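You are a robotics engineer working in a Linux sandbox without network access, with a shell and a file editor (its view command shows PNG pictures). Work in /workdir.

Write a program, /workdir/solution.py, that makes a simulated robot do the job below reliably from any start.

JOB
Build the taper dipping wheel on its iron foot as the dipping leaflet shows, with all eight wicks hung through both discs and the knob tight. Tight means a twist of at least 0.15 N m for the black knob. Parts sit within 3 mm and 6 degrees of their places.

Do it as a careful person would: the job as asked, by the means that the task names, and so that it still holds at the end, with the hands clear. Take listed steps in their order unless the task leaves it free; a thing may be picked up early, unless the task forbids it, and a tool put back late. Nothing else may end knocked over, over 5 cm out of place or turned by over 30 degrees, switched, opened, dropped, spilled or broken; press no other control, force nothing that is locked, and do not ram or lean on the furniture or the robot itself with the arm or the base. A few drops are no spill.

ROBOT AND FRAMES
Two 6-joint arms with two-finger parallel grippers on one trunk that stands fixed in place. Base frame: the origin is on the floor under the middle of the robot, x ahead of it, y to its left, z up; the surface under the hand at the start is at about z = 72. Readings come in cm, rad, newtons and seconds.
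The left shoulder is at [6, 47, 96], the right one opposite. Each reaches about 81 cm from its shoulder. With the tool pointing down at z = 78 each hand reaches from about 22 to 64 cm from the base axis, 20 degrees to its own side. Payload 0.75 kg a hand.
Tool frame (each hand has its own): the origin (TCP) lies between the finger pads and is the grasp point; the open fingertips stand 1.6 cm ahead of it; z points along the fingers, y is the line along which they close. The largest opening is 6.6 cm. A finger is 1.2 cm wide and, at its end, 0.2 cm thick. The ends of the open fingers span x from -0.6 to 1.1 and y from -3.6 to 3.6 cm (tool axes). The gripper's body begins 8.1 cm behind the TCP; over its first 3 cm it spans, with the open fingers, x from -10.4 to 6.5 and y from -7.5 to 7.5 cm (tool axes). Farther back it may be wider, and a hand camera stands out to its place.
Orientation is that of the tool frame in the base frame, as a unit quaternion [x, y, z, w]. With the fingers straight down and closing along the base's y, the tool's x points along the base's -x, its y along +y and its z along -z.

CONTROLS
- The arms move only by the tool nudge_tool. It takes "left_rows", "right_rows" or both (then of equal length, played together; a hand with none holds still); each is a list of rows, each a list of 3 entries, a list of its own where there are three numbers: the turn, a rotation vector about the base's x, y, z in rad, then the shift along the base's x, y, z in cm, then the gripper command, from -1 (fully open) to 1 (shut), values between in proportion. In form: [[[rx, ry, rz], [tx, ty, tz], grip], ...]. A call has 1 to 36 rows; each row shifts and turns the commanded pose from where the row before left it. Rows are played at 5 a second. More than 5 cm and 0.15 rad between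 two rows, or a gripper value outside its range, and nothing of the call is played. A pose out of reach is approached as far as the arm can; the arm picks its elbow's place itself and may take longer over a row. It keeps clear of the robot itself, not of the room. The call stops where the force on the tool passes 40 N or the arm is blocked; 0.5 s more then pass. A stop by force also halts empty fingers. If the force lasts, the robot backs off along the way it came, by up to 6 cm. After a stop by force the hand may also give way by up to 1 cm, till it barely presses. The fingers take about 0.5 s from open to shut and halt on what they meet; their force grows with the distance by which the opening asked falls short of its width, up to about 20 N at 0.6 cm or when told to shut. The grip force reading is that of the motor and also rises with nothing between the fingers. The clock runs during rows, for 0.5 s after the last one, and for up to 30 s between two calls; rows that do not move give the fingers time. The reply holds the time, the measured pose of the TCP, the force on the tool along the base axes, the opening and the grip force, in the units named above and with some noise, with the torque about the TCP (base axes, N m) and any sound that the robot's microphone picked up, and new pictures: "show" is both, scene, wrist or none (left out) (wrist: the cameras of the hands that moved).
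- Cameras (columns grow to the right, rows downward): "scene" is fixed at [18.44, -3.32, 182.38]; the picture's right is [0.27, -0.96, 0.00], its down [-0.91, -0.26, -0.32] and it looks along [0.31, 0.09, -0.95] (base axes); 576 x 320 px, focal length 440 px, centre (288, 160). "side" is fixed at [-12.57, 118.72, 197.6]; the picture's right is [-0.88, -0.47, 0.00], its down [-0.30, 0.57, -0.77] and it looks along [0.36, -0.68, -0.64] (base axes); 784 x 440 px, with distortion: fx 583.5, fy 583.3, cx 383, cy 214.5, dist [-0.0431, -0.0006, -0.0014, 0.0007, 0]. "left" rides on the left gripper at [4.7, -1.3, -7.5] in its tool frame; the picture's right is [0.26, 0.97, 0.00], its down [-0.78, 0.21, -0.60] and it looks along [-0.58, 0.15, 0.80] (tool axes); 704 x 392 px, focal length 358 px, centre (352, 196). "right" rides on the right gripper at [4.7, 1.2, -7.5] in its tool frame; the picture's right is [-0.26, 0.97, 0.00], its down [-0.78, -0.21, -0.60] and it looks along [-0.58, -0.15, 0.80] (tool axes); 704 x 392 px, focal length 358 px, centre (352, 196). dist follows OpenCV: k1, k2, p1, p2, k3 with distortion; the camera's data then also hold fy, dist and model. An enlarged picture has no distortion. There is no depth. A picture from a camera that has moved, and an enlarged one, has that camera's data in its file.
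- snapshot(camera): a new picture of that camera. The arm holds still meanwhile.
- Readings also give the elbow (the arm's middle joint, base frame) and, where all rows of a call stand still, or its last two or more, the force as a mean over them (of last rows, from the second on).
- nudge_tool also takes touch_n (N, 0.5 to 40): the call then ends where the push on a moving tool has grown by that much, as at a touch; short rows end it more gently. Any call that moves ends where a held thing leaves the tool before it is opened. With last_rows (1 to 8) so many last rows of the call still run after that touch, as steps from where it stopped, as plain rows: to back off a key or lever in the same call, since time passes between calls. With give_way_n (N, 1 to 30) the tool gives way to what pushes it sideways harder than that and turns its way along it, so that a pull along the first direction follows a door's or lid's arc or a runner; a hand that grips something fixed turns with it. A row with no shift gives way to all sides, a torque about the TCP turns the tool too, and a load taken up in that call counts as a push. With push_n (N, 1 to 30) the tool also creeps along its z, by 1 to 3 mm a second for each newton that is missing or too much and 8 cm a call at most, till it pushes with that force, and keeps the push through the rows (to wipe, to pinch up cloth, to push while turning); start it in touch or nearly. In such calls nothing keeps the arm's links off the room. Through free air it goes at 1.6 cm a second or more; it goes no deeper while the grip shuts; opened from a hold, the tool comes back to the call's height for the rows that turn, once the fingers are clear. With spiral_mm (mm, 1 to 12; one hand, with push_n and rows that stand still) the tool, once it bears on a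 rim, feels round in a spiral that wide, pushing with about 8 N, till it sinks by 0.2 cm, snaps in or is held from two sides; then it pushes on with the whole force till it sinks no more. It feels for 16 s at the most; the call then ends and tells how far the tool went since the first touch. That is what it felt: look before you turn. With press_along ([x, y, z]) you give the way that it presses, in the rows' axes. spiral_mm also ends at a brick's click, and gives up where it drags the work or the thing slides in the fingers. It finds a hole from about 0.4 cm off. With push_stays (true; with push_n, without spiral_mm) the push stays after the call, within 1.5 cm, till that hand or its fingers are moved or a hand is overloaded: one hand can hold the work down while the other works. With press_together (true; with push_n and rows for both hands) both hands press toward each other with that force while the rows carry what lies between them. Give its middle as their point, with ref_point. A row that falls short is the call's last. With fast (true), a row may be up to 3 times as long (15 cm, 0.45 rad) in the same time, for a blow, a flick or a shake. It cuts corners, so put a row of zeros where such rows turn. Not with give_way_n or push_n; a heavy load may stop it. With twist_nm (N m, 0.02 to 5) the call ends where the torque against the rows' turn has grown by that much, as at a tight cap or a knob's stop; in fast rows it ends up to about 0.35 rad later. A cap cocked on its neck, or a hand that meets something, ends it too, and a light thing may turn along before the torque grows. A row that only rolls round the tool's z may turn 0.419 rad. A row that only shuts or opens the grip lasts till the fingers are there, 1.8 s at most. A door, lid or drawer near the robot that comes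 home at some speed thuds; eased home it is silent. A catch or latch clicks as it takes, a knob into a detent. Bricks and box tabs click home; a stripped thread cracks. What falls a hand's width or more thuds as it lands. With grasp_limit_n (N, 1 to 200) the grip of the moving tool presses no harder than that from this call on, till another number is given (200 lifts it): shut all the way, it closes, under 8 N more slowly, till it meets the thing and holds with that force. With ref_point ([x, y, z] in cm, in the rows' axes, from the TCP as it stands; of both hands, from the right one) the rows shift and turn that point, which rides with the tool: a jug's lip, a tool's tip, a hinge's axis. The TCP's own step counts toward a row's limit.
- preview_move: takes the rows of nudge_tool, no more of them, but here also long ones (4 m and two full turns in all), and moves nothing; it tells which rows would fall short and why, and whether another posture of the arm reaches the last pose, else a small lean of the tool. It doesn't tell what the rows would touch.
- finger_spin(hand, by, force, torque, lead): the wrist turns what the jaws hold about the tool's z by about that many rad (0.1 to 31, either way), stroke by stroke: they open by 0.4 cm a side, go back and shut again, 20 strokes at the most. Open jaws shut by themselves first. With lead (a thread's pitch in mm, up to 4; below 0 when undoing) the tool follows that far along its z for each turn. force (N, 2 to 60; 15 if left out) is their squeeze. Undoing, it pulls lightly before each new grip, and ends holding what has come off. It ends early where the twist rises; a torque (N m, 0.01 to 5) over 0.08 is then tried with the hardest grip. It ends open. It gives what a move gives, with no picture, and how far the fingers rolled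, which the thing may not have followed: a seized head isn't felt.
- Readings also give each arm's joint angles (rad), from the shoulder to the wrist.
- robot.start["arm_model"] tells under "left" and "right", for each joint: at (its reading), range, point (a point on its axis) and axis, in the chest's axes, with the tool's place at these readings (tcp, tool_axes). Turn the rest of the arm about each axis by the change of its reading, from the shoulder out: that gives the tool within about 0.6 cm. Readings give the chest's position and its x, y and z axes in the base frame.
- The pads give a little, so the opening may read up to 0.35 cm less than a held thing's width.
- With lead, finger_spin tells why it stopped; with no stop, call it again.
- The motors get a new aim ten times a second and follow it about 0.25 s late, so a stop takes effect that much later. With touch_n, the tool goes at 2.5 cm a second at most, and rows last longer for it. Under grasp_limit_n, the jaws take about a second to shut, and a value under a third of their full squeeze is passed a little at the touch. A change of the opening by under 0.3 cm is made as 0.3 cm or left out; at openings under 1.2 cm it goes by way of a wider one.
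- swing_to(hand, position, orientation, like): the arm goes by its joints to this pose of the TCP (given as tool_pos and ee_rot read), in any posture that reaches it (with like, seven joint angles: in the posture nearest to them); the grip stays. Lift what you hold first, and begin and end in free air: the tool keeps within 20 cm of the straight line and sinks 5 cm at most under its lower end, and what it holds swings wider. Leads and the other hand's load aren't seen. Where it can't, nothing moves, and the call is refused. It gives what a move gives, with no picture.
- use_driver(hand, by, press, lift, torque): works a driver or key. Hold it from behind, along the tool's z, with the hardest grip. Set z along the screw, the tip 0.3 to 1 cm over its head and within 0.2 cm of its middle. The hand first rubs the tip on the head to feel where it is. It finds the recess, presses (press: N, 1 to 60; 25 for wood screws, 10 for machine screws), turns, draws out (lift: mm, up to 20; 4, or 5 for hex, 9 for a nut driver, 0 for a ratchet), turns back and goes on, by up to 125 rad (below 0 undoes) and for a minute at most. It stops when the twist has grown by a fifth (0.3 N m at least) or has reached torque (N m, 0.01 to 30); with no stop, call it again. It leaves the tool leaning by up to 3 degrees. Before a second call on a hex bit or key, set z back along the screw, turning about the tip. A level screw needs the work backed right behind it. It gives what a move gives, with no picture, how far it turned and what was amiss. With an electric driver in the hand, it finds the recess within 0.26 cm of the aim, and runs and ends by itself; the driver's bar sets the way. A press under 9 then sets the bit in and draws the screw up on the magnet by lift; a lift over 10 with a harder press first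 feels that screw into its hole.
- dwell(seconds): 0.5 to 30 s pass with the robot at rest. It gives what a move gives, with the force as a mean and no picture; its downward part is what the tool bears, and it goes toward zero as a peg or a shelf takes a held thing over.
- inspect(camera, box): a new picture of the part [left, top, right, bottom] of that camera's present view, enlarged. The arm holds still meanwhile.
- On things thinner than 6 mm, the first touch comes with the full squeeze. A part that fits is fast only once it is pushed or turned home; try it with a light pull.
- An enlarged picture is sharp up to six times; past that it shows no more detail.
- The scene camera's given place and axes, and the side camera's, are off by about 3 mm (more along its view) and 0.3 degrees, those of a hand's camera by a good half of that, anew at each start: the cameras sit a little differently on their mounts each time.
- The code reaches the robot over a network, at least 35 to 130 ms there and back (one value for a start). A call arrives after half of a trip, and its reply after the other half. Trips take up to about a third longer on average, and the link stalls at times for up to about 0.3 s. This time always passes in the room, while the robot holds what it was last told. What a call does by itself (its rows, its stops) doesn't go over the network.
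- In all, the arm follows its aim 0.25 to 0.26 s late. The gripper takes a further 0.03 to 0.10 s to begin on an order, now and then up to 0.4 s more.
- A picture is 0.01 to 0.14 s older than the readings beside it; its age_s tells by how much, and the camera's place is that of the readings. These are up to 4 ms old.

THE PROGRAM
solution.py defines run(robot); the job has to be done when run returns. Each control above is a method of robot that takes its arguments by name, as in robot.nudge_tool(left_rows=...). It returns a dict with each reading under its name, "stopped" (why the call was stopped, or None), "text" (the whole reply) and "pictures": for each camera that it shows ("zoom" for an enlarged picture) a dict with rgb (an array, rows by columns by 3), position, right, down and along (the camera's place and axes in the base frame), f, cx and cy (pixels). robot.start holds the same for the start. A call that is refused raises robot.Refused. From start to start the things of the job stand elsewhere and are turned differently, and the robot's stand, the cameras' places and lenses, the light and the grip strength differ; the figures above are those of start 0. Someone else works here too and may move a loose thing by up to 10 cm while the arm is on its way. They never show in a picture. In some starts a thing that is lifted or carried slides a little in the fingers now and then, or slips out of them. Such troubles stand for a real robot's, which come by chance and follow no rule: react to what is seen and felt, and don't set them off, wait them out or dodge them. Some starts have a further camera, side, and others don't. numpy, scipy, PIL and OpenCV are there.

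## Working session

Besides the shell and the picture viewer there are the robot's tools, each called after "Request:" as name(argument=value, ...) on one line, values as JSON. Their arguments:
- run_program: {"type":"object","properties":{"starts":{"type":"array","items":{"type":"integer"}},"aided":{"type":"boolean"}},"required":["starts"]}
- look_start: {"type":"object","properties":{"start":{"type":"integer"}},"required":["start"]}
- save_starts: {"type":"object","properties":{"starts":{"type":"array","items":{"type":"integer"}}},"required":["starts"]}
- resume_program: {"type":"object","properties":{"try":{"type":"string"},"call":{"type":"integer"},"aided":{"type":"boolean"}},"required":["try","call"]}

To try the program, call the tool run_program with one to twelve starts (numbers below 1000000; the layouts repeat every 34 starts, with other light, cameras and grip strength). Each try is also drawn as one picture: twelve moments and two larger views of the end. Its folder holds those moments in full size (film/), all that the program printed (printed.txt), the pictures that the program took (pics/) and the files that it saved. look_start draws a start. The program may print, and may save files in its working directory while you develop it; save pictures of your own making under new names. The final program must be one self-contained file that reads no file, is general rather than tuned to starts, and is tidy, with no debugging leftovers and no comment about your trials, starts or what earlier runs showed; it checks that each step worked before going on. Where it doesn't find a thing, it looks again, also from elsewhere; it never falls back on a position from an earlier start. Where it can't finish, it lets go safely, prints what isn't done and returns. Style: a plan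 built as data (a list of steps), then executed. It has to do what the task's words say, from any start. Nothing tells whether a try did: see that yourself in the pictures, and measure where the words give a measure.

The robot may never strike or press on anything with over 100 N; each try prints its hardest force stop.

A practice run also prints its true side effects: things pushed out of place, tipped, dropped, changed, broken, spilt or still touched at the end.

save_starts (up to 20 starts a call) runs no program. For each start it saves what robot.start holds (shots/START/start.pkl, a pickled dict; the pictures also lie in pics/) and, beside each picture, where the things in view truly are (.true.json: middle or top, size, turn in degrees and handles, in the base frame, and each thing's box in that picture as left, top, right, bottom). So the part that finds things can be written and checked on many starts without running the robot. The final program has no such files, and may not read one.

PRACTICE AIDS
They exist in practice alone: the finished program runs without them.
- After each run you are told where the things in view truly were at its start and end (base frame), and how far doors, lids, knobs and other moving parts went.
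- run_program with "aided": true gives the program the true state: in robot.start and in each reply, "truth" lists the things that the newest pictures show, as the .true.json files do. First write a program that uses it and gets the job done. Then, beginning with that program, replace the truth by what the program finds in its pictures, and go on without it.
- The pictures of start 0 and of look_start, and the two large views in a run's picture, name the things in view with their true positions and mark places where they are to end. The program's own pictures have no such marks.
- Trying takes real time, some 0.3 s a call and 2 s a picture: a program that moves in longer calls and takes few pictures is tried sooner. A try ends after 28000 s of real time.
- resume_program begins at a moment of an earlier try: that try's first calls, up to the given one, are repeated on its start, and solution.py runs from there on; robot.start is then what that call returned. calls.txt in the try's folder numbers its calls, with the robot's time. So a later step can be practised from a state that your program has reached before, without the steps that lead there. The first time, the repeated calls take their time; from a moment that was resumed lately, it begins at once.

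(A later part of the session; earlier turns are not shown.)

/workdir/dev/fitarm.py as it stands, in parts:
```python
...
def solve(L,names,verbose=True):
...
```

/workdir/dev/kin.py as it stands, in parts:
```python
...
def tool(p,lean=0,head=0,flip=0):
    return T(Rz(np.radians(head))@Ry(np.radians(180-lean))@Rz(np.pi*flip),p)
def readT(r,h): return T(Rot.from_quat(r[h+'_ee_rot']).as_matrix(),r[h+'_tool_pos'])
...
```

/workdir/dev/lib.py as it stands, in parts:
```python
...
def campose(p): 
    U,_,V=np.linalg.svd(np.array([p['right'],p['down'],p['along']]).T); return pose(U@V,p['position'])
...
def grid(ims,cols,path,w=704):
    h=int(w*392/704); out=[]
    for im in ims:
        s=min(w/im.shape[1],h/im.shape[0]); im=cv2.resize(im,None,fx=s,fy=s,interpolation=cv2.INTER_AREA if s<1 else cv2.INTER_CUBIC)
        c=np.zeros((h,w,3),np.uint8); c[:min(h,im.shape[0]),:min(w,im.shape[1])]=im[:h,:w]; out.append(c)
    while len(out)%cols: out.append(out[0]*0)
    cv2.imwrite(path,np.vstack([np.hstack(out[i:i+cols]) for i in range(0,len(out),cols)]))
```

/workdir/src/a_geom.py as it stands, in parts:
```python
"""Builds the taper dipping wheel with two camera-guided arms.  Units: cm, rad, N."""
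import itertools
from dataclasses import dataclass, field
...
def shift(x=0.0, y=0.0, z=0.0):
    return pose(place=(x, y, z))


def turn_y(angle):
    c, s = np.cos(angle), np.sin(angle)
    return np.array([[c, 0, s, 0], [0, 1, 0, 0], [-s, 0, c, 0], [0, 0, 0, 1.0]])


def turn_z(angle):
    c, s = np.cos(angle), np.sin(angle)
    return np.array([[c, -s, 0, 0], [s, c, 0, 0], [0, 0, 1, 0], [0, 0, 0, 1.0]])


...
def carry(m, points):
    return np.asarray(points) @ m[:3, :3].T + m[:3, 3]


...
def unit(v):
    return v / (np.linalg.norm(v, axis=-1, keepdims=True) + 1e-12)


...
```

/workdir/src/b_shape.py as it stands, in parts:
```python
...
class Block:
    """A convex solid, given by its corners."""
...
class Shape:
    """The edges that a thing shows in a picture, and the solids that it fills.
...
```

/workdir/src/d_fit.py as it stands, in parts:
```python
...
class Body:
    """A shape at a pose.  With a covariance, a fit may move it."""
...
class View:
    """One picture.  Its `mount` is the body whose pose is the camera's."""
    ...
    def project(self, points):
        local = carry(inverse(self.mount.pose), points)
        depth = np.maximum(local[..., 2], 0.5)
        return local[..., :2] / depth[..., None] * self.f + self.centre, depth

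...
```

```bash
cd /workdir && cat > /tmp/a.py <<'EOF'
import pickle,numpy as np,sys
sys.path.insert(0,'dev'); from kin import *
base={'left':tool([44,16,92],35,-40),'right':tool([44,-10,92],20,45)}
q0={h:ik(h,base[h]) for h in SG}; print(q0)
for s in(1,2):
    L=pickle.load(open('runs/007_start%d/log.pkl'%s,'rb'))
    for e in L:
        t=e['path'][-1]
        f=lambda v:' '.join('%6.1f'%x for x in v)
        o=[]
        for h in SG:
            C=fk(h,q0[h]+t*1e-3); M=readT(e['r'],h); R=Rz(SG[h]*q0[h][0])
            o+=[f(10*(M[:3,3]-C[:3,3])@R),f(1e3*Rot.from_matrix(M[:3,:3]@C[:3,:3].T).as_rotvec()@R)]
        if s==1 or e['tag'] in('stair','const4'): print('%-8s %5.1f |'%(e['tag'],e['path'][0][0]),' | '.join(o),'%.1f'%e['r']['t'])
print(L[5]['r']['text'])
EOF
python3 /tmp/a.py
```

```text
{'left': array([ 0.68007558,  0.20873551,  1.91466255,  0.02613187,  0.4075302 ,
       -0.03878383]), 'right': array([ 0.77009383,  0.43001087,  1.48094656,  0.00678211,  0.8816183 ,
       -0.0186943 ])}
pre      -30.0 |   -4.6   -1.5  -17.6 |  -11.6   36.1   -6.4 |   -5.9    0.1  -14.9 |   24.4   48.1    2.2 5.9
pre      -20.0 |    0.9    1.5    2.0 |   -8.3   -6.5   -3.1 |    0.4   -1.1    6.2 |   10.7   -4.0   11.1 7.0
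stair      1.0 |    0.9    1.7    1.9 |   -6.9   -7.5   -5.4 |    0.7   -1.4    6.4 |   13.1   -4.2   10.1 7.7
stair      2.0 |    0.2    1.2    0.9 |   -6.3   -8.2   -5.2 |    0.0   -1.0    5.9 |   12.2   -5.3   12.3 8.5
stair      3.0 |   -1.0    1.8   -0.4 |   -3.6    2.6   -3.8 |   -0.2   -0.2    5.6 |   19.4   -4.9    9.5 9.3
stair      4.0 |   -0.5    1.3    0.1 |   -2.2   -0.4   -4.1 |    0.1   -0.9    6.2 |   18.1   -8.0    9.7 10.0
stair      5.0 |   -0.1    0.7    0.0 |   -8.2   -1.3   -4.1 |   -0.5   -1.5    5.8 |   15.5   -3.7    9.0 10.8
stair      6.0 |    0.2    1.3    0.7 |   -6.8   -4.3   -4.4 |    0.1   -1.0    6.0 |   14.3   -6.7    9.2 11.5
stair      7.0 |    0.6    1.7    1.4 |   -4.1   -6.9   -2.4 |   -1.0    0.2    4.3 |   15.7    2.3    9.2 12.2
stair      8.0 |   -0.2    1.2    1.5 |  -10.3   -3.2    0.3 |   -0.7    0.1    5.3 |   14.5   -0.7    9.5 13.0
stair      9.0 |    0.4    1.8    2.0 |   -9.6   -4.4   -0.3 |   -0.2   -0.5    6.2 |   13.3   -3.8    9.8 13.7
stair     10.0 |   -0.4    2.1    0.6 |   -7.1   -3.0   -2.3 |    0.3   -1.2    7.1 |   12.1   -6.8   10.0 14.5
stair     11.0 |   -0.1    1.3    1.3 |   -3.8   -7.4   -0.1 |   -0.6   -0.3    6.1 |   14.1   -4.1    3.7 15.4
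stair     12.0 |   -0.6    1.0   -0.2 |  -11.4    0.5    2.8 |   -0.4   -0.8    6.3 |   12.5   -7.3    6.5 16.1
stair     13.0 |   -0.5    1.3    0.3 |  -10.1   -2.6    2.5 |   -0.9   -0.7    6.3 |   10.7   -5.8    8.6 17.0
stair     14.0 |   -0.1    1.2    0.5 |   -8.7   -5.6    2.2 |   -0.6   -0.2    5.7 |   17.9   -5.5    5.7 17.8
stair     15.0 |    0.2    1.6    1.0 |   -7.4   -8.6    1.8 |   -0.4   -0.9    6.3 |   17.1   -6.6    7.9 18.6
stair     13.0 |   -0.9    0.4   -0.9 |  -10.1   -2.6    2.5 |   -1.9    0.4    4.4 |   18.4    2.1    7.3 19.3
stair     11.0 |   -2.9   -1.2   -3.2 |  -11.1    8.9   -9.6 |   -3.7    1.3    2.2 |   19.0    8.9    6.5 20.0
stair      9.0 |   -4.0   -2.0   -5.1 |  -11.5   15.7  -10.2 |   -4.6    1.5    0.3 |   21.4   14.9    5.9 20.8
stair      7.0 |   -4.1   -0.9   -6.0 |   -9.1   13.5   -2.0 |   -4.3    1.4    0.1 |   14.7   15.8    8.4 21.5
stair      5.0 |   -4.8   -1.9   -7.6 |   -6.4   18.8   -4.2 |   -3.8    1.3   -1.3 |   16.4   15.4   10.3 22.2
stair      3.0 |   -4.0   -0.9   -7.4 |   -8.9   18.2   -4.2 |   -4.1    1.3   -2.4 |   17.8   17.7    7.7 23.0
stair      1.0 |   -4.5   -1.6   -9.0 |   -6.2   23.5   -6.4 |   -4.5    0.9   -3.4 |   19.6   21.9    7.1 23.7
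stair     -1.0 |   -3.7   -1.2   -9.3 |   -7.6   21.3   -7.9 |   -5.2    0.9   -5.5 |   16.5   25.5    8.2 24.4
stair     -3.0 |   -3.8   -0.8  -10.1 |   -5.5   24.4   -6.4 |   -3.9    1.3   -5.2 |   15.1   22.5    8.9 25.2
stair     -5.0 |   -3.9   -1.5  -11.2 |   -9.9   25.2   -9.0 |   -5.1    1.6   -7.0 |   18.1   28.3    6.6 25.9
stair     -7.0 |   -4.5   -0.7  -13.0 |  -10.0   30.8   -2.7 |   -5.0    2.7   -8.0 |   16.6   29.3    6.1 26.7
stair     -9.0 |   -3.7   -1.4  -12.6 |   -6.7   30.3   -0.8 |   -5.3    2.2   -9.3 |   17.4   36.0    5.3 27.4
stair    -11.0 |   -4.3   -1.8  -14.4 |   -8.1   33.5   -9.0 |   -3.9    1.4   -9.7 |   19.6   29.0    3.6 28.1
stair    -13.0 |   -3.0   -0.9  -13.4 |   -8.8   29.0  -11.1 |   -4.7    0.9  -11.3 |   19.4   34.0    4.5 28.9
stair    -15.0 |   -4.0   -0.9  -15.1 |   -8.2   32.1   -5.3 |   -4.3    2.3  -11.1 |   20.9   31.6    4.6 29.6
stair    -17.0 |   -4.0   -1.4  -14.9 |   -6.8   32.9   -5.9 |   -3.5    1.4  -10.6 |   22.2   33.9    3.9 30.4
stair    -19.0 |   -4.1   -2.1  -15.1 |   -8.7   32.0   -8.5 |   -3.3    1.2  -11.1 |   20.2   32.9    3.3 31.2
stair    -21.0 |   -4.2   -1.6  -15.7 |  -12.4   33.7   -8.1 |   -4.0    2.3  -12.0 |   20.4   39.9    6.1 31.9
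stair    -23.0 |   -4.6   -1.5  -16.8 |  -11.7   36.3   -9.0 |   -4.6    2.1  -12.3 |   20.9   40.0    6.0 32.7
stair    -25.0 |   -4.2   -2.0  -16.8 |   -8.3   39.2  -11.6 |   -4.9    2.8  -13.0 |   23.0   44.1    5.5 33.4
stair    -27.0 |   -4.4   -1.3  -16.8 |   -6.7   38.6   -5.5 |   -5.5    1.4  -13.9 |   16.4   44.5    8.4 34.2
stair    -29.0 |   -4.5   -2.4  -17.4 |  -10.2   39.7   -5.9 |   -4.6    1.8  -12.0 |   18.9   37.5    7.0 35.0
stair    -31.0 |   -3.6   -2.2  -16.6 |   -9.4   33.7   -5.5 |   -4.9    1.9  -13.0 |   20.0   39.9    8.1 35.7
const1   -29.9 |    1.0   -0.2    2.3 |   -4.3   -7.4   -4.5 |    0.3    0.0    7.3 |    9.6   -8.5    8.5 36.9
const1   -26.7 |    1.0    0.2    1.6 |   -6.4   -9.9   -7.1 |    0.9    1.6    6.6 |   12.4  -10.0   13.3 38.1
const1   -31.7 |    1.2   -0.1    1.6 |   -3.6   -8.5   -2.7 |    0.7    0.3    7.3 |   10.0   -7.0    7.7 39.3
const1   -33.0 |    0.4    1.5    1.1 |   -6.9   -7.7   -2.0 |   -0.3   -1.4    4.6 |   11.9   -7.9    5.1 40.8
const1   -25.4 |    1.2    1.0    2.6 |   -5.0   -9.6   -5.0 |    0.3   -0.3    6.7 |   14.5  -13.1    6.9 41.9
const1   -29.8 |    2.0    0.9    2.0 |   -3.9  -13.3   -3.9 |    0.2    0.7    5.1 |    9.8   -8.1   10.6 43.0
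const1   -34.6 |    1.1    1.3    3.0 |   -5.0  -12.2   -4.7 |    1.1    0.9    7.7 |    9.5  -12.2   13.0 44.2
const1   -29.1 |    1.2    1.9    3.1 |   -5.4   -9.8   -6.5 |    0.0    0.8    4.7 |   10.1   -5.3   10.7 45.3
const4   -33.5 |    1.5    2.3    2.3 |   -6.8   -8.1   -2.1 |    0.9   -1.5    8.0 |   11.3   -9.5   10.9 47.1
const4   -33.1 |    1.4    1.5    1.9 |   -3.6  -10.4   -4.5 |   -0.2   -1.6    6.1 |   14.4   -5.0    5.3 48.9
const4   -32.3 |    0.9    1.9    2.2 |   -6.9  -10.2   -2.4 |    0.3   -0.6    6.5 |   12.3   -2.9   10.6 50.6
const4   -32.8 |    1.7    1.7    2.5 |   -3.9   -9.3   -8.1 |    0.9   -1.2    7.3 |   11.9   -6.5    5.3 52.4
const4   -26.1 |    2.3    1.9    2.6 |   -8.7  -12.0    0.4 |    0.2   -1.0    6.4 |   14.4   -6.1    5.8 54.1
const4   -26.7 |    1.4    2.5    2.0 |   -7.2  -12.1   -7.7 |    0.7   -0.8    8.1 |   13.8   -7.7    4.1 55.9
const4   -26.7 |    1.5    1.9    1.0 |   -7.1   -7.6   -2.2 |   -0.0   -1.1    5.8 |   13.0   -5.6    5.4 57.9
const4   -28.1 |    1.5    1.9    2.3 |   -4.8   -8.4   -0.7 |    0.1   -0.6    7.1 |   14.1   -7.7    5.4 59.6
degauss    8.1 |   -1.3    1.4   -6.3 |   -5.2   11.1    1.6 |   -3.5    0.4   -2.8 |   16.0   18.3    3.9 62.8
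degauss   15.7 |   -2.1    1.2   -8.4 |   -5.7   16.8   -2.1 |   -1.4    0.9   -1.2 |   17.8   13.4    3.3 65.9
degauss   17.0 |   -2.9    0.3   -9.2 |  -10.5   22.3   -6.7 |   -3.5    1.3   -5.7 |   16.4   21.8    8.8 69.1
degauss   14.0 |   -1.7    0.5   -8.0 |   -5.6   15.5   -3.7 |   -2.3    0.3   -4.7 |   18.3   20.7    6.2 72.2
degauss   12.9 |   -2.1   -0.5   -6.2 |   -8.1   13.2   -5.6 |   -2.2    1.3   -0.9 |   14.8   11.9    5.5 75.3
degauss    8.1 |   -1.4    0.4   -7.7 |   -4.8   16.1   -3.1 |   -3.0    0.6   -5.1 |   15.7   23.9    5.9 78.5
degauss   16.7 |   -2.6    0.6   -6.6 |   -4.9   17.8    1.9 |   -2.8    0.6   -3.1 |   14.9   17.3    3.9 81.6
degauss   13.9 |   -1.0    0.9   -6.9 |   -2.5   14.1   -2.9 |   -1.8    1.7   -3.9 |   16.9   16.4    7.7 84.8
degauss2  12.1 |   -1.6    0.9   -6.6 |   -5.8   13.3   -2.7 |   -2.0    1.1   -2.2 |   14.3   17.1    6.1 89.5
degauss2  16.6 |   -2.2    1.4   -7.4 |   -3.6   18.4   -2.1 |   -1.9    0.4   -2.3 |   17.0   16.3    6.4 94.2
degauss2   8.9 |   -1.6    1.1   -6.6 |   -3.6   13.3    3.1 |   -2.7    1.5   -3.6 |   16.8   17.0    7.4 99.0
degauss2  13.3 |   -1.5    0.8   -6.3 |   -4.7   12.0    1.1 |   -2.6    1.0   -3.1 |   16.0   15.2    6.3 103.7
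degauss2   9.0 |   -2.3   -0.1   -6.8 |   -3.4   15.7   -3.4 |   -3.1    1.2   -2.5 |   14.2   17.2    8.5 108.5
degauss2  10.8 |   -2.3    0.4   -6.7 |   -4.3   17.5   -2.6 |   -1.8    0.7   -1.5 |   17.1   13.7    5.9 113.2
degauss2  14.5 |   -0.8    0.8   -6.0 |   -4.5   11.1   -2.1 |   -1.9    1.8   -2.3 |   17.2   16.1    4.6 118.0
degauss2  17.0 |   -2.0    0.1   -6.2 |   -5.1   15.9   -5.0 |   -3.0    1.9   -3.7 |   18.6   20.7    7.8 122.7
pre      -30.0 |    1.9    1.6    2.1 |   -5.6  -14.3   -2.9 |    1.7    1.5    7.1 |    8.9   -9.6    8.8 123.9
pulse      1.0 |    0.5    1.7    0.3 |   -6.5   -5.9   -2.5 |    0.0    1.8    4.5 |    8.9   -3.3   10.7 124.8
pulse      2.0 |   -0.1    0.8   -0.6 |   -6.1   -1.1   -1.7 |   -0.4    2.3    4.1 |   15.2    0.9    9.2 125.7
pulse      3.0 |   -1.6    1.0   -1.8 |   -5.2    8.0   -0.7 |   -1.7    2.2    3.3 |   15.5    7.2    9.3 126.7
pulse      4.0 |   -1.5    0.3   -2.5 |  -13.8    7.6   -0.8 |   -1.6    2.2    2.8 |   14.8    5.3    9.2 127.6
pulse      5.0 |   -1.9   -0.7   -2.6 |   -9.5    8.5   -8.0 |   -2.3    2.5    1.9 |   16.7    9.2    6.8 128.5
pulse      6.0 |   -2.2   -0.6   -3.5 |  -11.3    9.9   -4.6 |   -2.3    2.7    1.8 |   18.5    8.4    7.2 129.5
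pulse      8.0 |   -3.1   -0.6   -4.4 |  -10.7   10.1   -6.4 |   -2.4    2.9    1.0 |   17.8    6.6    7.0 130.4
pulse     10.0 |   -3.1   -1.4   -5.4 |   -6.7   14.1   -2.5 |   -4.1    2.9   -0.6 |   19.6   16.5    7.4 131.3
pulse     12.0 |   -4.0   -2.4   -6.3 |   -6.3   18.9   -1.7 |   -4.5    3.4   -1.8 |   16.0   20.0   10.5 132.3
pulse     -4.0 |   -2.3   -1.2   -4.8 |   -6.5    9.5   -5.1 |   -2.3   -0.7   -0.5 |   12.3   10.6   10.6 133.2
pulse     -8.0 |   -1.8    1.5   -4.4 |   -7.7    7.7    1.2 |   -2.0   -0.7   -0.2 |   17.5    9.2    2.5 134.2
pulse    -12.0 |   -0.3    1.5   -2.7 |   -6.3    3.5    0.9 |   -1.8   -0.9    0.7 |    9.0    7.6   10.0 135.1
pulse    -16.0 |    1.3    2.0   -1.0 |   -5.5   -2.9   -1.5 |   -0.4    0.3    1.6 |   10.3    2.9    4.6 136.1
pulse    -20.0 |    1.5    1.8   -0.4 |   -2.3   -4.4   -3.2 |   -0.9   -0.7    1.9 |    9.4    5.7    3.7 137.1
pulse    -24.0 |    1.3    0.3   -1.0 |   -4.8   -1.3   -5.9 |   -0.0    0.1    2.6 |   13.7    1.5    7.1 138.1
pulse    -28.0 |    2.2    0.4    0.4 |   -3.6   -4.3    1.1 |    1.0    1.1    3.8 |    7.8   -0.7   10.6 139.0
rest       0.0 |    1.3    0.0   -0.8 |   -3.7   -2.3   -0.9 |    0.8    2.4    3.7 |   11.8   -2.3    9.4 140.6
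rest       0.0 |    1.3    0.0   -0.8 |   -3.7   -2.3   -0.9 |    0.8    2.4    3.7 |   11.8   -2.3    9.4 142.1
rest       0.0 |    1.3    0.0   -0.8 |   -3.7   -2.3   -0.9 |    0.8    2.4    3.7 |   11.8   -2.3    9.4 143.7
stair      1.0 |    1.0    3.7    1.2 |   -0.7  -10.1   -8.1 |   -0.8   -4.0    0.9 |   15.0    4.2    5.1 8.5
stair      2.0 |   -0.1    3.4    1.0 |   -3.3   -7.1   -2.3 |   -2.0   -3.9    0.2 |   16.0    6.7    5.8 9.3
stair      3.0 |    0.1    2.7    1.7 |   -0.1   -7.5   -4.1 |   -1.5   -2.7    1.0 |   14.7    3.7    6.0 10.1
stair      4.0 |    0.4    0.9    2.7 |   -5.3  -10.8   -4.5 |   -1.7   -2.9    1.7 |   15.0    4.6    5.8 11.2
stair      5.0 |   -0.0    1.1    2.3 |   -6.6   -6.0   -5.0 |   -3.1   -2.2    0.7 |   13.0   10.4    6.0 12.0
stair      6.0 |   -0.7    1.9    2.4 |   -4.9   -5.7   -1.9 |   -3.2   -2.1    1.4 |   12.2    9.3    8.2 12.8
stair      7.0 |   -1.3    1.8    1.6 |   -2.9   -6.4   -0.0 |   -2.6   -2.0    2.2 |   11.4    6.5    5.9 13.7
stair      8.0 |   -0.9    1.6    1.9 |   -1.6   -8.9    0.3 |   -2.1   -1.1    3.0 |   18.9    4.2    7.6 14.5
stair      9.0 |   -1.9    1.5    0.5 |   -0.9  -10.1   -0.3 |   -1.6   -1.8    4.0 |   17.7    1.2    7.9 15.3
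stair     10.0 |   -3.3    1.0   -2.0 |   -5.4    2.2    0.8 |   -2.8   -1.8    4.3 |   16.9    4.4    8.2 16.4
stair     11.0 |   -2.7    1.4   -1.0 |   -6.4   -1.6    1.8 |   -2.0   -1.7    5.2 |   18.2    2.5    8.9 17.1
stair     12.0 |   -2.2    1.9   -0.1 |   -5.0   -4.6    1.4 |   -3.3   -1.0    4.1 |   16.7    4.1    8.4 17.9
stair     13.0 |   -1.5    2.0    0.1 |   -5.0   -5.5    3.3 |   -3.3   -0.6    3.7 |   18.0    3.0   -1.8 18.8
stair     14.0 |   -1.0    2.0    1.0 |   -3.7   -8.5    3.0 |   -4.1   -0.9    3.1 |   17.6    8.1    0.5 19.6
stair     15.0 |   -2.1    1.7    0.1 |    0.3   -0.6   -4.6 |   -3.6   -1.4    3.8 |   16.4    5.1    0.8 20.4
stair     13.0 |   -3.5    0.6   -2.0 |   -2.6    6.1   -3.3 |   -4.6   -0.3    2.1 |   16.2   10.1   -0.1 21.2
stair     11.0 |   -4.4   -0.5   -3.7 |   -3.9    9.9   -4.8 |   -5.0    0.9    1.0 |   19.0   11.7   -0.7 22.0
stair      9.0 |   -4.2   -1.4   -4.6 |   -5.8    7.6   -4.4 |   -6.0    1.8   -0.7 |   18.2   18.4    7.3 22.8
stair      7.0 |   -4.8   -1.9   -6.3 |   -6.0   13.9   -5.7 |   -6.3    1.9   -2.4 |   18.1   23.3    6.3 23.6
stair      5.0 |   -5.1   -0.7   -7.4 |   -7.6   16.3   -4.6 |   -6.1    1.5   -2.9 |   20.9   24.9    5.9 24.6
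stair      3.0 |   -4.4   -0.9   -7.6 |   -7.0   16.2   -8.2 |   -5.3    1.2   -2.7 |   22.9   24.5    6.0 25.5
stair      1.0 |   -5.2   -2.0   -8.6 |   -9.2   20.5   -7.3 |   -4.3    0.9   -4.0 |   18.8   20.0    7.0 26.3
stair     -1.0 |   -3.9   -1.8   -9.1 |   -2.0   16.6   -6.8 |   -5.3    1.2   -5.4 |   18.8   24.9    6.0 27.1
stair     -3.0 |   -5.1   -1.1  -10.6 |   -2.5   25.4   -9.4 |   -5.4    0.4   -6.8 |   19.9   27.3    5.2 27.9
stair     -5.0 |   -5.8   -2.1  -12.4 |   -5.4   29.4   -6.8 |   -6.3    0.8   -8.9 |   22.5   33.3    4.7 28.7
stair     -7.0 |   -5.4   -2.1  -13.4 |   -6.0   26.9  -10.8 |   -5.8    1.0  -10.0 |   19.1   30.4    6.6 29.5
stair     -9.0 |   -4.2   -2.4  -12.6 |   -8.3   29.1   -2.0 |   -5.7    2.2   -9.5 |   22.1   32.0    6.2 30.3
stair    -11.0 |   -4.2   -2.4  -13.5 |   -4.8   28.0   -6.7 |   -4.5    1.4   -9.3 |   19.6   29.0    3.6 31.3
stair    -13.0 |   -4.7   -2.0  -14.2 |   -5.2   28.2   -7.9 |   -4.9    1.9  -10.6 |   20.1   35.9    4.6 32.2
stair    -15.0 |   -5.3   -2.4  -14.9 |   -7.0   32.5   -2.9 |   -5.0    1.2  -10.6 |   22.5   35.6    4.1 33.0
stair    -17.0 |   -5.1   -2.8  -15.6 |   -6.8   32.9   -5.9 |   -4.7    1.6  -10.1 |   18.4   30.8    5.8 33.8
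stair    -19.0 |   -4.8   -2.4  -15.6 |   -5.2   35.2   -9.2 |   -5.4    1.3  -11.2 |   23.6   36.2    3.2 34.6
stair    -21.0 |   -4.4   -2.6  -15.1 |   -7.7   35.3   -4.5 |   -5.4    1.3  -11.1 |   21.0   35.0    5.2 35.4
stair    -23.0 |   -3.6   -1.6  -14.8 |   -8.4   32.7   -8.6 |   -4.8    1.6  -11.2 |   22.0   35.3    2.6 36.3
stair    -25.0 |   -2.9   -1.7  -13.7 |   -7.5   24.7   -6.3 |   -5.1    2.3  -11.6 |   22.2   35.5    4.3 37.1
stair    -27.0 |   -3.6   -1.6  -14.5 |  -10.1   28.8   -5.6 |   -5.0    2.1  -12.6 |   22.2   38.3    1.4 37.9
stair    -29.0 |   -3.4   -1.8  -14.2 |   -6.7   25.6   -8.3 |   -5.8    0.7  -13.5 |   22.1   42.6   11.4 38.7
stair    -31.0 |   -3.7   -0.9  -15.2 |   -7.9   29.5   -5.8 |   -4.2    1.5  -10.7 |   20.4   30.4   10.0 39.6
const4   -33.5 |   -0.5    2.2    3.0 |   -3.1   -8.9    1.0 |   -1.0   -0.5    8.1 |   15.4   -8.3    2.5 51.2
const4   -33.1 |    0.3    1.8    3.2 |   -0.4  -14.0   -4.2 |   -1.2   -2.6    7.0 |   17.0   -5.6    1.3 53.0
const4   -32.3 |   -0.1    2.0    2.5 |    1.0  -11.5    2.1 |   -0.6   -1.1    6.0 |   15.2   -3.7    4.7 54.9
const4   -32.8 |    0.7    2.2    3.9 |    2.2  -11.2   -4.2 |   -0.6    0.2    7.6 |   14.4   -9.9    8.4 56.7
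const4   -26.1 |    0.5    2.6    2.0 |   -0.1   -9.7   -1.6 |   -1.1   -1.6    6.8 |   14.2   -7.8    3.1 58.5
const4   -26.7 |    0.8    2.7    1.7 |   -7.4  -10.9   -0.5 |   -0.8   -2.9    8.3 |    9.7  -10.7    7.9 60.3
const4   -26.7 |    1.4    3.3    2.8 |   -2.9  -12.2   -2.9 |   -0.4   -2.2    5.0 |   11.2   -2.8    8.9 62.1
const4   -28.1 |    0.5    4.1    3.0 |    1.4   -8.9   -5.4 |   -1.6   -0.8    4.0 |   14.5   -1.1    4.7 64.0
t: 11.2
left_tool_pos: [43.78, 16.0, 91.88]
left_ee_rot: [0.326, 0.896, -0.108, 0.28]
left_wrist_force: [0.4, -0.2, 2.1]
left_moment: [0.11, 0.09, 0.0]
left_gripper_width: 6.59
left_grasp_force: 0.0
left_joint angles: [0.679, 0.208, 0.0, 1.92, 0.054, 0.407, -0.063]
left_elbow: [15.3, 39.49, 124.09]
right_tool_pos: [43.74, -10.27, 91.79]
right_ee_rot: [-0.378, 0.911, 0.073, 0.149]
right_wrist_force: [-0.8, 1.3, -0.9]
right_moment: [0.14, -0.23, 0.04]
right_gripper_width: 6.59
right_grasp_force: 0.1
right_joint angles: [0.761, 0.429, 0.0, 1.484, 0.035, 0.897, -0.044]
right_elbow: [19.0, -34.6, 120.8]
left joints allow a turn about the tool's z of: [2.967, -3.142]
right joints allow a turn about the tool's z of: [2.967, -2.967]
chest position: [0.01, -0.0, 96.01]
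chest axes: [[1.0, 0.0, 0.0], [0.0, 1.0, 0.0], [0.0, 0.0, 1.0]]
```

```bash
cd /workdir
cat > /tmp/a.py <<'EOF'
import pickle,numpy as np,sys
sys.path.insert(0,'dev'); from kin import *
np.set_printoptions(precision=1,suppress=True,linewidth=220,floatmode='fixed')
L=pickle.load(open('runs/005_start0/log.pkl','rb'))
print(type(L),len(L),type(L[0]), (L[0].keys() if isinstance(L[0],dict) else len(L[0])))
print(type(L[1]), L[1][0].keys() if isinstance(L[1],list) else '')
import glob
for s in range(20):
    st=pickle.load(open('shots/%d/start.pkl'%s,'rb'))
    print(s,st['left_tool_pos'],st['left_ee_rot'],st['right_tool_pos'],st['right_ee_rot'],st['chest position'])
EOF
python3 /tmp/a.py; head -30 runs/005_start0/calls.txt; ls runs/005_start0 runs/005_start0/pics | head -20
```

```text
<class 'list'> 42 <class 'dict'> dict_keys(['stopped', 'text', 't', 'left_tool_pos', 'left_ee_rot', 'left_wrist_force', 'left_moment', 'left_gripper_width', 'left_grasp_force', 'left_joint angles', 'left_elbow', 'right_tool_pos', 'right_ee_rot', 'right_wrist_force', 'right_moment', 'right_gripper_width', 'right_grasp_force', 'right_joint angles', 'right_elbow', 'chest position', 'chest axes', 'truth', 'pictures', 'arm_model'])
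<class 'dict'> 
0 [38.14, 35.52, 102.05] [0.001, 1.0, 0.002, -0.007] [34.73, -5.52, 99.63] [-0.003, 1.0, -0.008, -0.005] [-0.0, -0.02, 95.99]
1 [35.66, 32.13, 98.45] [0.001, 1.0, 0.004, -0.005] [34.89, -4.96, 97.26] [-0.001, 1.0, -0.008, -0.004] [0.01, 0.0, 96.01]
2 [37.48, 37.89, 101.82] [0.0, 1.0, 0.003, -0.006] [35.19, -2.24, 101.66] [-0.003, 1.0, -0.007, -0.004] [0.01, -0.0, 96.01]
3 [44.35, 31.02, 100.18] [0.0, 1.0, 0.002, -0.007] [34.99, -4.05, 102.51] [-0.002, 1.0, -0.007, -0.005] [-0.0, -0.0, 96.01]
4 [37.84, 36.96, 106.47] [0.0, 1.0, 0.004, -0.007] [28.26, -4.93, 94.1] [-0.003, 1.0, -0.008, -0.004] [0.02, -0.01, 96.01]
5 [38.27, 36.69, 103.1] [0.001, 1.0, 0.003, -0.007] [28.8, -1.36, 105.71] [-0.003, 1.0, -0.007, -0.004] [-0.02, -0.0, 95.99]
6 [36.94, 44.14, 105.03] [0.0, 1.0, 0.002, -0.007] [28.76, 0.04, 94.03] [-0.004, 1.0, -0.008, -0.004] [0.01, -0.0, 96.0]
7 [43.84, 29.39, 100.57] [0.001, 1.0, 0.003, -0.007] [34.83, -5.18, 99.63] [-0.003, 1.0, -0.006, -0.005] [0.01, 0.01, 96.01]
8 [36.6, 28.95, 104.72] [0.001, 1.0, 0.004, -0.007] [35.26, -1.08, 96.91] [-0.003, 1.0, -0.007, -0.004] [-0.0, -0.01, 96.01]
9 [34.28, 37.22, 105.66] [0.0, 1.0, 0.002, -0.006] [34.89, -4.51, 99.38] [-0.003, 1.0, -0.006, -0.005] [-0.02, -0.01, 96.01]
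10 [38.28, 43.19, 98.82] [0.001, 1.0, 0.001, -0.008] [28.64, 0.92, 94.05] [-0.003, 1.0, -0.009, -0.004] [-0.01, -0.01, 96.0]
11 [43.93, 40.54, 102.56] [0.0, 1.0, 0.001, -0.008] [28.68, 2.12, 94.0] [-0.002, 1.0, -0.01, -0.004] [0.03, 0.01, 96.0]
12 [38.49, 43.0, 97.59] [0.0, 1.0, 0.0, -0.008] [28.8, -0.34, 105.18] [-0.003, 1.0, -0.009, -0.005] [0.0, -0.02, 95.99]
13 [38.29, 39.22, 101.69] [0.0, 1.0, 0.003, -0.006] [34.94, -4.38, 96.91] [-0.003, 1.0, -0.008, -0.005] [0.01, 0.0, 95.99]
14 [39.35, 35.94, 96.95] [0.0, 1.0, 0.004, -0.007] [35.21, -2.25, 102.05] [-0.003, 1.0, -0.008, -0.005] [-0.02, 0.01, 96.01]
15 [29.33, 42.99, 107.29] [0.0, 1.0, 0.001, -0.006] [28.57, 3.21, 94.03] [-0.003, 1.0, -0.008, -0.003] [-0.0, 0.01, 96.0]
16 [40.15, 34.19, 96.8] [0.0, 1.0, 0.002, -0.007] [34.63, -6.07, 98.16] [-0.003, 1.0, -0.008, -0.005] [0.01, -0.0, 96.0]
17 [40.5, 39.71, 101.27] [0.0, 1.0, 0.003, -0.007] [35.17, -2.38, 99.81] [-0.002, 1.0, -0.008, -0.005] [-0.02, 0.02, 96.01]
18 [35.31, 44.04, 100.64] [0.001, 1.0, 0.002, -0.007] [35.23, -2.13, 102.56] [-0.003, 1.0, -0.008, -0.005] [0.02, -0.0, 95.99]
19 [37.98, 45.4, 98.53] [-0.001, 1.0, 0.001, -0.008] [28.69, 0.4, 94.09] [-0.004, 1.0, -0.008, -0.004] [0.0, -0.01, 96.01]
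1 3.2 s nudge_tool
2 4.6 s nudge_tool
3 6.6 s nudge_tool
4 8.8 s nudge_tool
5 10.3 s nudge_tool
6 13.1 s nudge_tool
7 14.5 s nudge_tool
8 16.3 s nudge_tool
9 18.5 s nudge_tool
10 20.1 s nudge_tool
11 22.1 s nudge_tool
12 23.8 s nudge_tool
13 26.2 s nudge_tool
14 27.6 s nudge_tool
15 30.0 s nudge_tool
16 32.2 s nudge_tool
17 34.2 s nudge_tool
18 36.9 s nudge_tool
19 38.5 s nudge_tool
20 40.1 s nudge_tool
21 42.7 s nudge_tool
22 44.3 s nudge_tool
23 45.6 s nudge_tool
24 46.8 s nudge_tool
25 48.5 s nudge_tool
26 52.2 s nudge_tool
27 54.2 s nudge_tool
28 57.4 s nudge_tool
29 58.8 s nudge_tool
30 60.2 s nudge_tool
runs/005_start0:
calls.txt
film
film.png
log.pkl
pics
printed.txt
solution.py

runs/005_start0/pics:
000_left.json
000_left.png
000_right.json
000_right.png
000_scene.json
000_scene.png
000_side.json
000_side.png
001_right.json
001_right.png
```

```bash
cd /workdir && cat > /tmp/b.py <<'EOF'
import pickle,numpy as np,sys
sys.path.insert(0,'dev'); from kin import *
np.set_printoptions(precision=1,suppress=True,linewidth=220,floatmode='fixed')
def load(q):
    a,b,c=q[1],q[1]+q[2],q[1]+q[2]+q[4]*np.cos(q[3])
    return np.sin(a+.196),np.sin(b),np.sin(c)
allr={k:[] for k in range(6)}
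for s in(0,4,14):
  L=pickle.load(open('runs/005_start%d/log.pkl'%s,'rb'))
  for h in SG:
    c0=readT(L[0],h); prev=c0; dR=tool([0,0,0])[:3,:3]
    fix=c0[:3,:3].T@dR
    rows=[]
    for r in L[1:]:
        if r['hand']!=h: continue
        # true cmd: R = Rcmd R0^T Rdown
        def tc(M): return T(M[:3,:3]@fix,M[:3,3])
        C=tc(r['cmd']); P=tc(prev); prev=r['cmd']
        rv=Rot.from_matrix(C[:3,:3]@P[:3,:3].T).as_rotvec()
        path=np.array([ik(h,T(Rot.from_rotvec(rv*u).as_matrix()@P[:3,:3],P[:3,3]+u*(C[:3,3]-P[:3,3]))) for u in np.linspace(0,1,30)])
        q=ik(h,readT(r,h)); d=path[-1]-path[:,:]
        # play state
        st=np.zeros(6); b=np.array([3,11,9,3,3,3])*1e-3; x=path[0].copy()
        for p in path: x=np.clip(x,p-b,p+b)
        sgn=(path[-1]-x)/b
        _,Pj,A=fk(h,q,True); J=np.array([np.r_[a,np.cross(a,C[:3,3]-p)] for p,a in zip(Pj,A)]).T
        rows.append((q-path[-1],sgn,np.linalg.inv(J),q,np.abs(path[-1]-path[0])))
    A=[];y=[];W=[];idx=[]
    for e,sgn,Ji,q,dist in rows:
        l=load(q)
        sd=np.sqrt(((Ji*np.r_[[.0025]*3,[.06]*3])**2).sum(1))
        for j in range(6):
            if abs(sgn[j])<.99 or dist[j]<.03: continue
            row=np.zeros(3+6+6); row[:3]=Ji[j,3:]; row[3+j]=-sgn[j]
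            if j==1: row[9:12]=l
            if j==2: row[12:14]=l[1:]
            if j==4: row[14]=l[2]
            A.append(row/sd[j]);y.append(e[j]/sd[j]); idx.append((j,e[j],sgn[j],l,sd[j]))
    A=np.array(A);y=np.array(y); x=np.linalg.solve(A.T@A+np.diag(1/np.r_[[.5]*3,[.02]*12]**2),A.T@y); res=y-A@x
    print(s,h,len(y),'off mm',x[:3]*10,'band',x[3:9]*1e3,'sag',x[9:]*1e3,'chi',[round(float(np.std([r for r,i in zip(res,idx) if i[0]==j])),2) for j in range(6)])
    for r,a,i in zip(res,A,idx): allr[i[0]].append((i[1]-a[:3]@x[:3]*i[4],i[2],*i[3],i[4]))
for j in range(6):
    a=np.array(allr[j]); X=np.c_[a[:,1],a[:,2:5],a[:,1:2]*a[:,2:5]] if j in(1,2,4) else a[:,1:2]
    w=1/a[:,5]; x=np.linalg.lstsq(X*w[:,None],a[:,0]*w,rcond=None)[0]; print(j,x*1e3,np.std((a[:,0]-X@x)*w).round(2),np.std(a[:,0]-X@x)*1e3)
EOF
python3 /tmp/b.py
```

```text
0 left 66 off mm [1.7 0.1 4.5] band [ 0.9 18.3 11.6  2.9  4.7  4.4] sag [ 2.8 19.0 -1.9  7.1  2.0 -0.3] chi [1.22, 1.45, 1.28, 0.1, 1.26, 0.9]
0 right 141 off mm [ 0.5 -0.6  9.2] band [ 0.5 13.0  9.8  3.9  3.1  1.9] sag [ 23.7   1.9 -17.2  10.2  18.7   0.9] chi [0.97, 1.28, 1.26, 0.94, 1.32, 0.93]
4 left 65 off mm [0.9 0.8 3.4] band [ 0.1 15.2  7.5  3.5  2.5  2.6] sag [ 3.8 16.5  7.2  7.7 -6.0 12.3] chi [1.1, 0.78, 0.86, 1.26, 0.7, 0.7]
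4 right 143 off mm [0.9 1.6 8.1] band [ 1.1 11.9  8.0  3.6  2.8  4.1] sag [14.2  8.0  4.8  8.2  0.2 -2.5] chi [1.18, 1.66, 0.92, 1.13, 0.82, 1.23]
14 left 72 off mm [ 1.9 -1.5  4.8] band [ 2.5 15.8  8.4  2.4  2.0  5.3] sag [ 11.1  10.9 -14.7  10.2  16.1   1.7] chi [1.03, 0.98, 0.83, 0.82, 0.77, 1.09]
14 right 145 off mm [-0.6 -1.5  8.7] band [ 2.5 10.4  7.5  4.0  3.3  2.9] sag [16.1  6.4 -4.5  5.5  6.1 13.2] chi [1.99, 2.04, 1.12, 1.38, 1.34, 1.51]
0 [-1.2] 1.51 3.228797148236139
1 [  2.8  16.4   7.0  -1.3 -11.1 -11.0  -0.2] 1.33 4.582993935442951
2 [-8.2  1.7  7.3  6.9 -1.3  0.4  1.0] 1.2 7.257534138758503
3 [-3.6] 1.22 4.086383288718471
4 [-5.0 -3.3  2.8 -0.6  2.4  0.8  0.5] 1.13 5.40473761579551
5 [-3.6] 1.39 5.889406199513855
```

```bash
cd /workdir && cat > /tmp/c.py <<'EOF'
import sys; sys.path.insert(0,'dev')
from lib import *
st,L=pickle.load(open('runs/006_start8/log.pkl','rb'))
ims=[]
for e in L:
    if e['name']=='grip': ims+= [e['pics'][0]['rgb'][...,::-1]]
for e in L:
    if e['name']=='own' and e['h']=='left': ims+= [e['pics'][0]['rgb'][...,::-1]]
grid(ims[:9],3,'/tmp/g.png',w=620)
EOF
python3 /tmp/c.py
```

```text
(no output)
```

View /tmp/g.png

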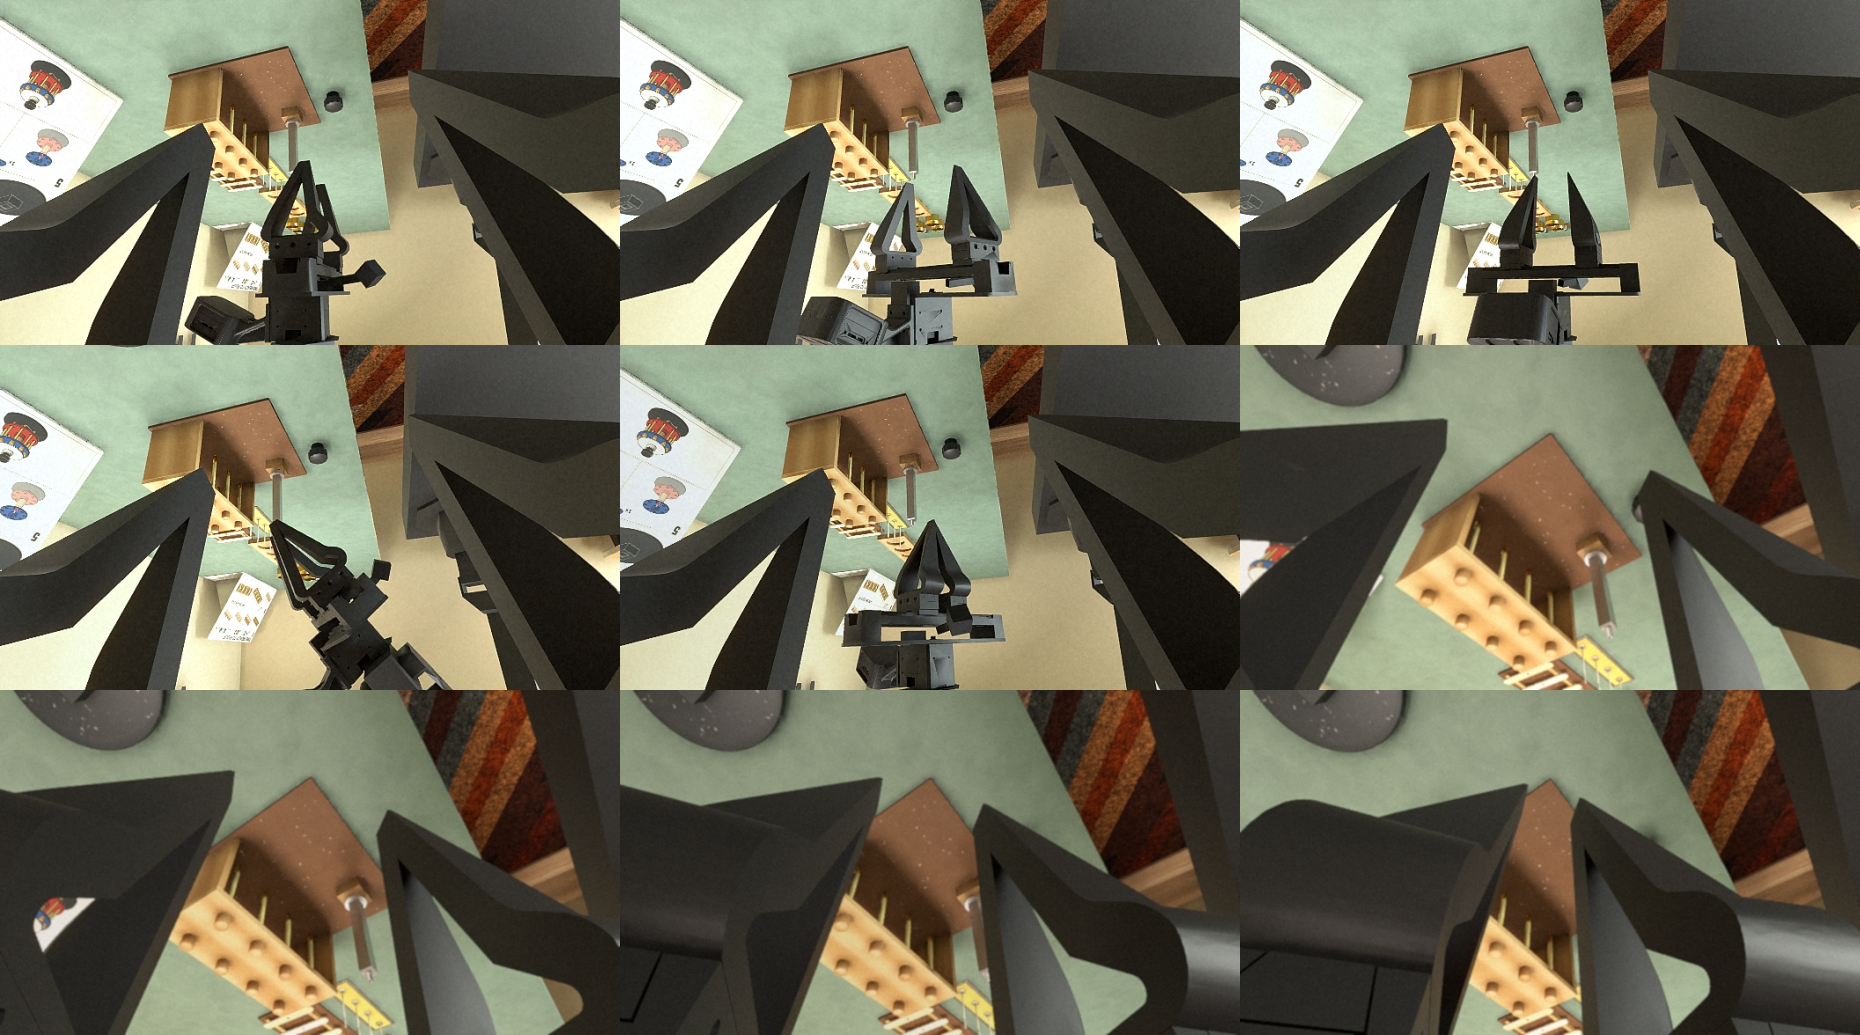

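```bash
cd /workdir && cat > src/e_arm.py <<'EOF'


# ---------------------------------------------------------------- the arm's build

SHOULDER = np.array([6.0, 47.0, 96.0])
UPPER_ARM, FOREARM, WRIST_TO_TCP = np.array([5.96, 0.0, 30.0]), 30.0, 19.98
JOINT_LOW = np.array([-2.0, -1.5, 0.50, -2.8, 0.22, -2.9])
JOINT_HIGH = np.array([2.0, 1.19, 2.85, 2.8, 2.10, 2.9])
OPEN = 6.6
PINCH = np.array([0.39, 0.0, 1.3])
FINGERTIPS = np.array([[0.88, 0.04, 1.78], [-0.11, 0.0, 1.68]])


class Linkage:
    """The kinematics of one arm: waist, shoulder, elbow, forearm roll, wrist pitch and wrist roll."""

    def __init__(self, side):
        self.sign = 1 if side == "right" else -1
        self.base = SHOULDER * [1, -self.sign, 1]

    def frames(self, q):
        s = self.sign
        waist = shift(*self.base) @ turn_z(s * q[0])
        shoulder = waist @ turn_y(q[1])
        elbow = shoulder @ shift(*UPPER_ARM) @ turn_y(q[2])
        roll = elbow @ shift(z=FOREARM) @ turn_z(s * q[3])
        pitch = roll @ turn_y(q[4])
        return waist, shoulder, elbow, roll, pitch, pitch @ turn_z(s * q[5]) @ shift(z=WRIST_TO_TCP)

    def tool(self, q):
        return self.frames(q)[5]

    def jacobian(self, q, point):
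        """The twist about a point of the hand for each joint's turn."""
        frames = np.array(self.frames(q))
        axes = frames[np.arange(6), :3, [2, 1, 1, 2, 1, 2]] * np.array([self.sign, 1, 1, self.sign, 1, self.sign])[:, None]
        return np.c_[axes, np.cross(axes, point - frames[:, :3, 3])].T

    def solve(self, tool):
        """The joint angles for a pose of the tool; a pose out of reach gives a straight elbow."""
        x, y, z = tool[:3, 3] - WRIST_TO_TCP * tool[:3, 2] - self.base
        upper, crank = np.linalg.norm(UPPER_ARM), np.arctan2(UPPER_ARM[0], UPPER_ARM[2])
        bend = np.arccos(np.clip((x * x + y * y + z * z - upper ** 2 - FOREARM ** 2) / (2 * upper * FOREARM), -1, 1))
        waist = np.arctan2(y, x)
        lift = np.arctan2(np.hypot(x, y), z) - np.arctan2(FOREARM * np.sin(bend), upper + FOREARM * np.cos(bend))
        w = (turn_z(waist) @ turn_y(lift + bend))[:3, :3].T @ tool[:3, :3]
        return np.array([self.sign * waist, lift - crank, bend + crank, self.sign * np.arctan2(w[1, 2], w[0, 2]),
                         np.arccos(np.clip(w[2, 2], -1, 1)), self.sign * np.arctan2(w[2, 1], -w[2, 0])])

    def weight(self, q):
        """The share of its largest gravity load that shoulder, elbow and wrist pitch bear."""
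        frames = self.frames(q)
        out = frames[0][:3, 0]
        upper, fore, hand = unit(frames[2][:3, 3] - self.base) @ out, frames[2][:3, 2] @ out, frames[5][:3, 2] @ out
        return np.array([0.55 * upper + 0.35 * fore + 0.1 * hand, 0.75 * fore + 0.25 * hand, -frames[4][2, 0]])


def within_range(q, slack=0.0):
    return bool(np.all(q > JOINT_LOW - slack) and np.all(q < JOINT_HIGH + slack))


@functools.lru_cache(maxsize=None)
def hand_shape(sign, opening):
    """The gripper in its tool frame; its edges are those of the fingertips."""
    shape = Shape(box((-2.7, 2.9), (-7.6, 7.6), (-11.2, -8.1)), box((-3.2, 3.2), (-3.2, 3.2), (-21, -11)),
                  box((-10.5, -2.7), (-3.2, 3.2), (-16, -8.8)),
                  box((2.9, 7.2), sorted((-0.5 * sign, 3.0 * sign)), (-10.6, -7.6)))
    finger = np.array([[-0.13, 0, 1.7], [0.9, 0.03, 1.8], [-0.13, 0.22, 1.7], [0.9, 0.22, 1.8],
                       [-2.7, 0.68, -5.4], [3.1, 0.68, -5.4], [-1.7, 3.4, -5.4], [2.3, 3.4, -5.4],
                       [-1.7, 0.7, -8.1], [2.3, 0.7, -8.1], [-1.7, 3.4, -8.1], [2.3, 3.4, -8.1]])
    for side in (-1, 1):
        def placed(points):
            return (points + [0, opening / 2, 0]) * [1, side, 1]
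        shape.solids.append(Block(placed(finger)))
    return shape
EOF
sed -i 's/^import itertools$/import functools\nimport itertools/' src/a_geom.py
cat > /tmp/c.py <<'EOF'
import sys; sys.path.insert(0,'dev')
from lib import *
import kin
st,L=pickle.load(open('runs/006_start8/log.pkl','rb'))
ims=[]
def wire(im,v,shape,P):
    for s in shape.solids:
        px=v.project(carry(P,s.corners))[0]
        h=cv2.convexHull(px.astype(np.float32))[:,0]
        cv2.polylines(im,[h.astype(np.int32)],True,(0,255,255),1)
for e in L:
    if e['name']=='grip':
        pic=e['pics'][1]; v=View(pic,Body(None,campose(pic))); im=np.ascontiguousarray(pic['rgb'][...,::-1]).copy()
        im=(255*(im/255.)**.6).astype(np.uint8)
        P=kin.readT(e['r'],'left'); sh=hand_shape(-1,round(e['r']['left_gripper_width'],1))
        wire(im,v,sh,P); ims.append(im); print(im.shape)
grid(ims,2,'/tmp/g.png',w=800)
EOF
python3 /tmp/c.py
```

```text
(392, 704, 3)
(392, 704, 3)
(392, 704, 3)
(392, 704, 3)
(392, 704, 3)
```

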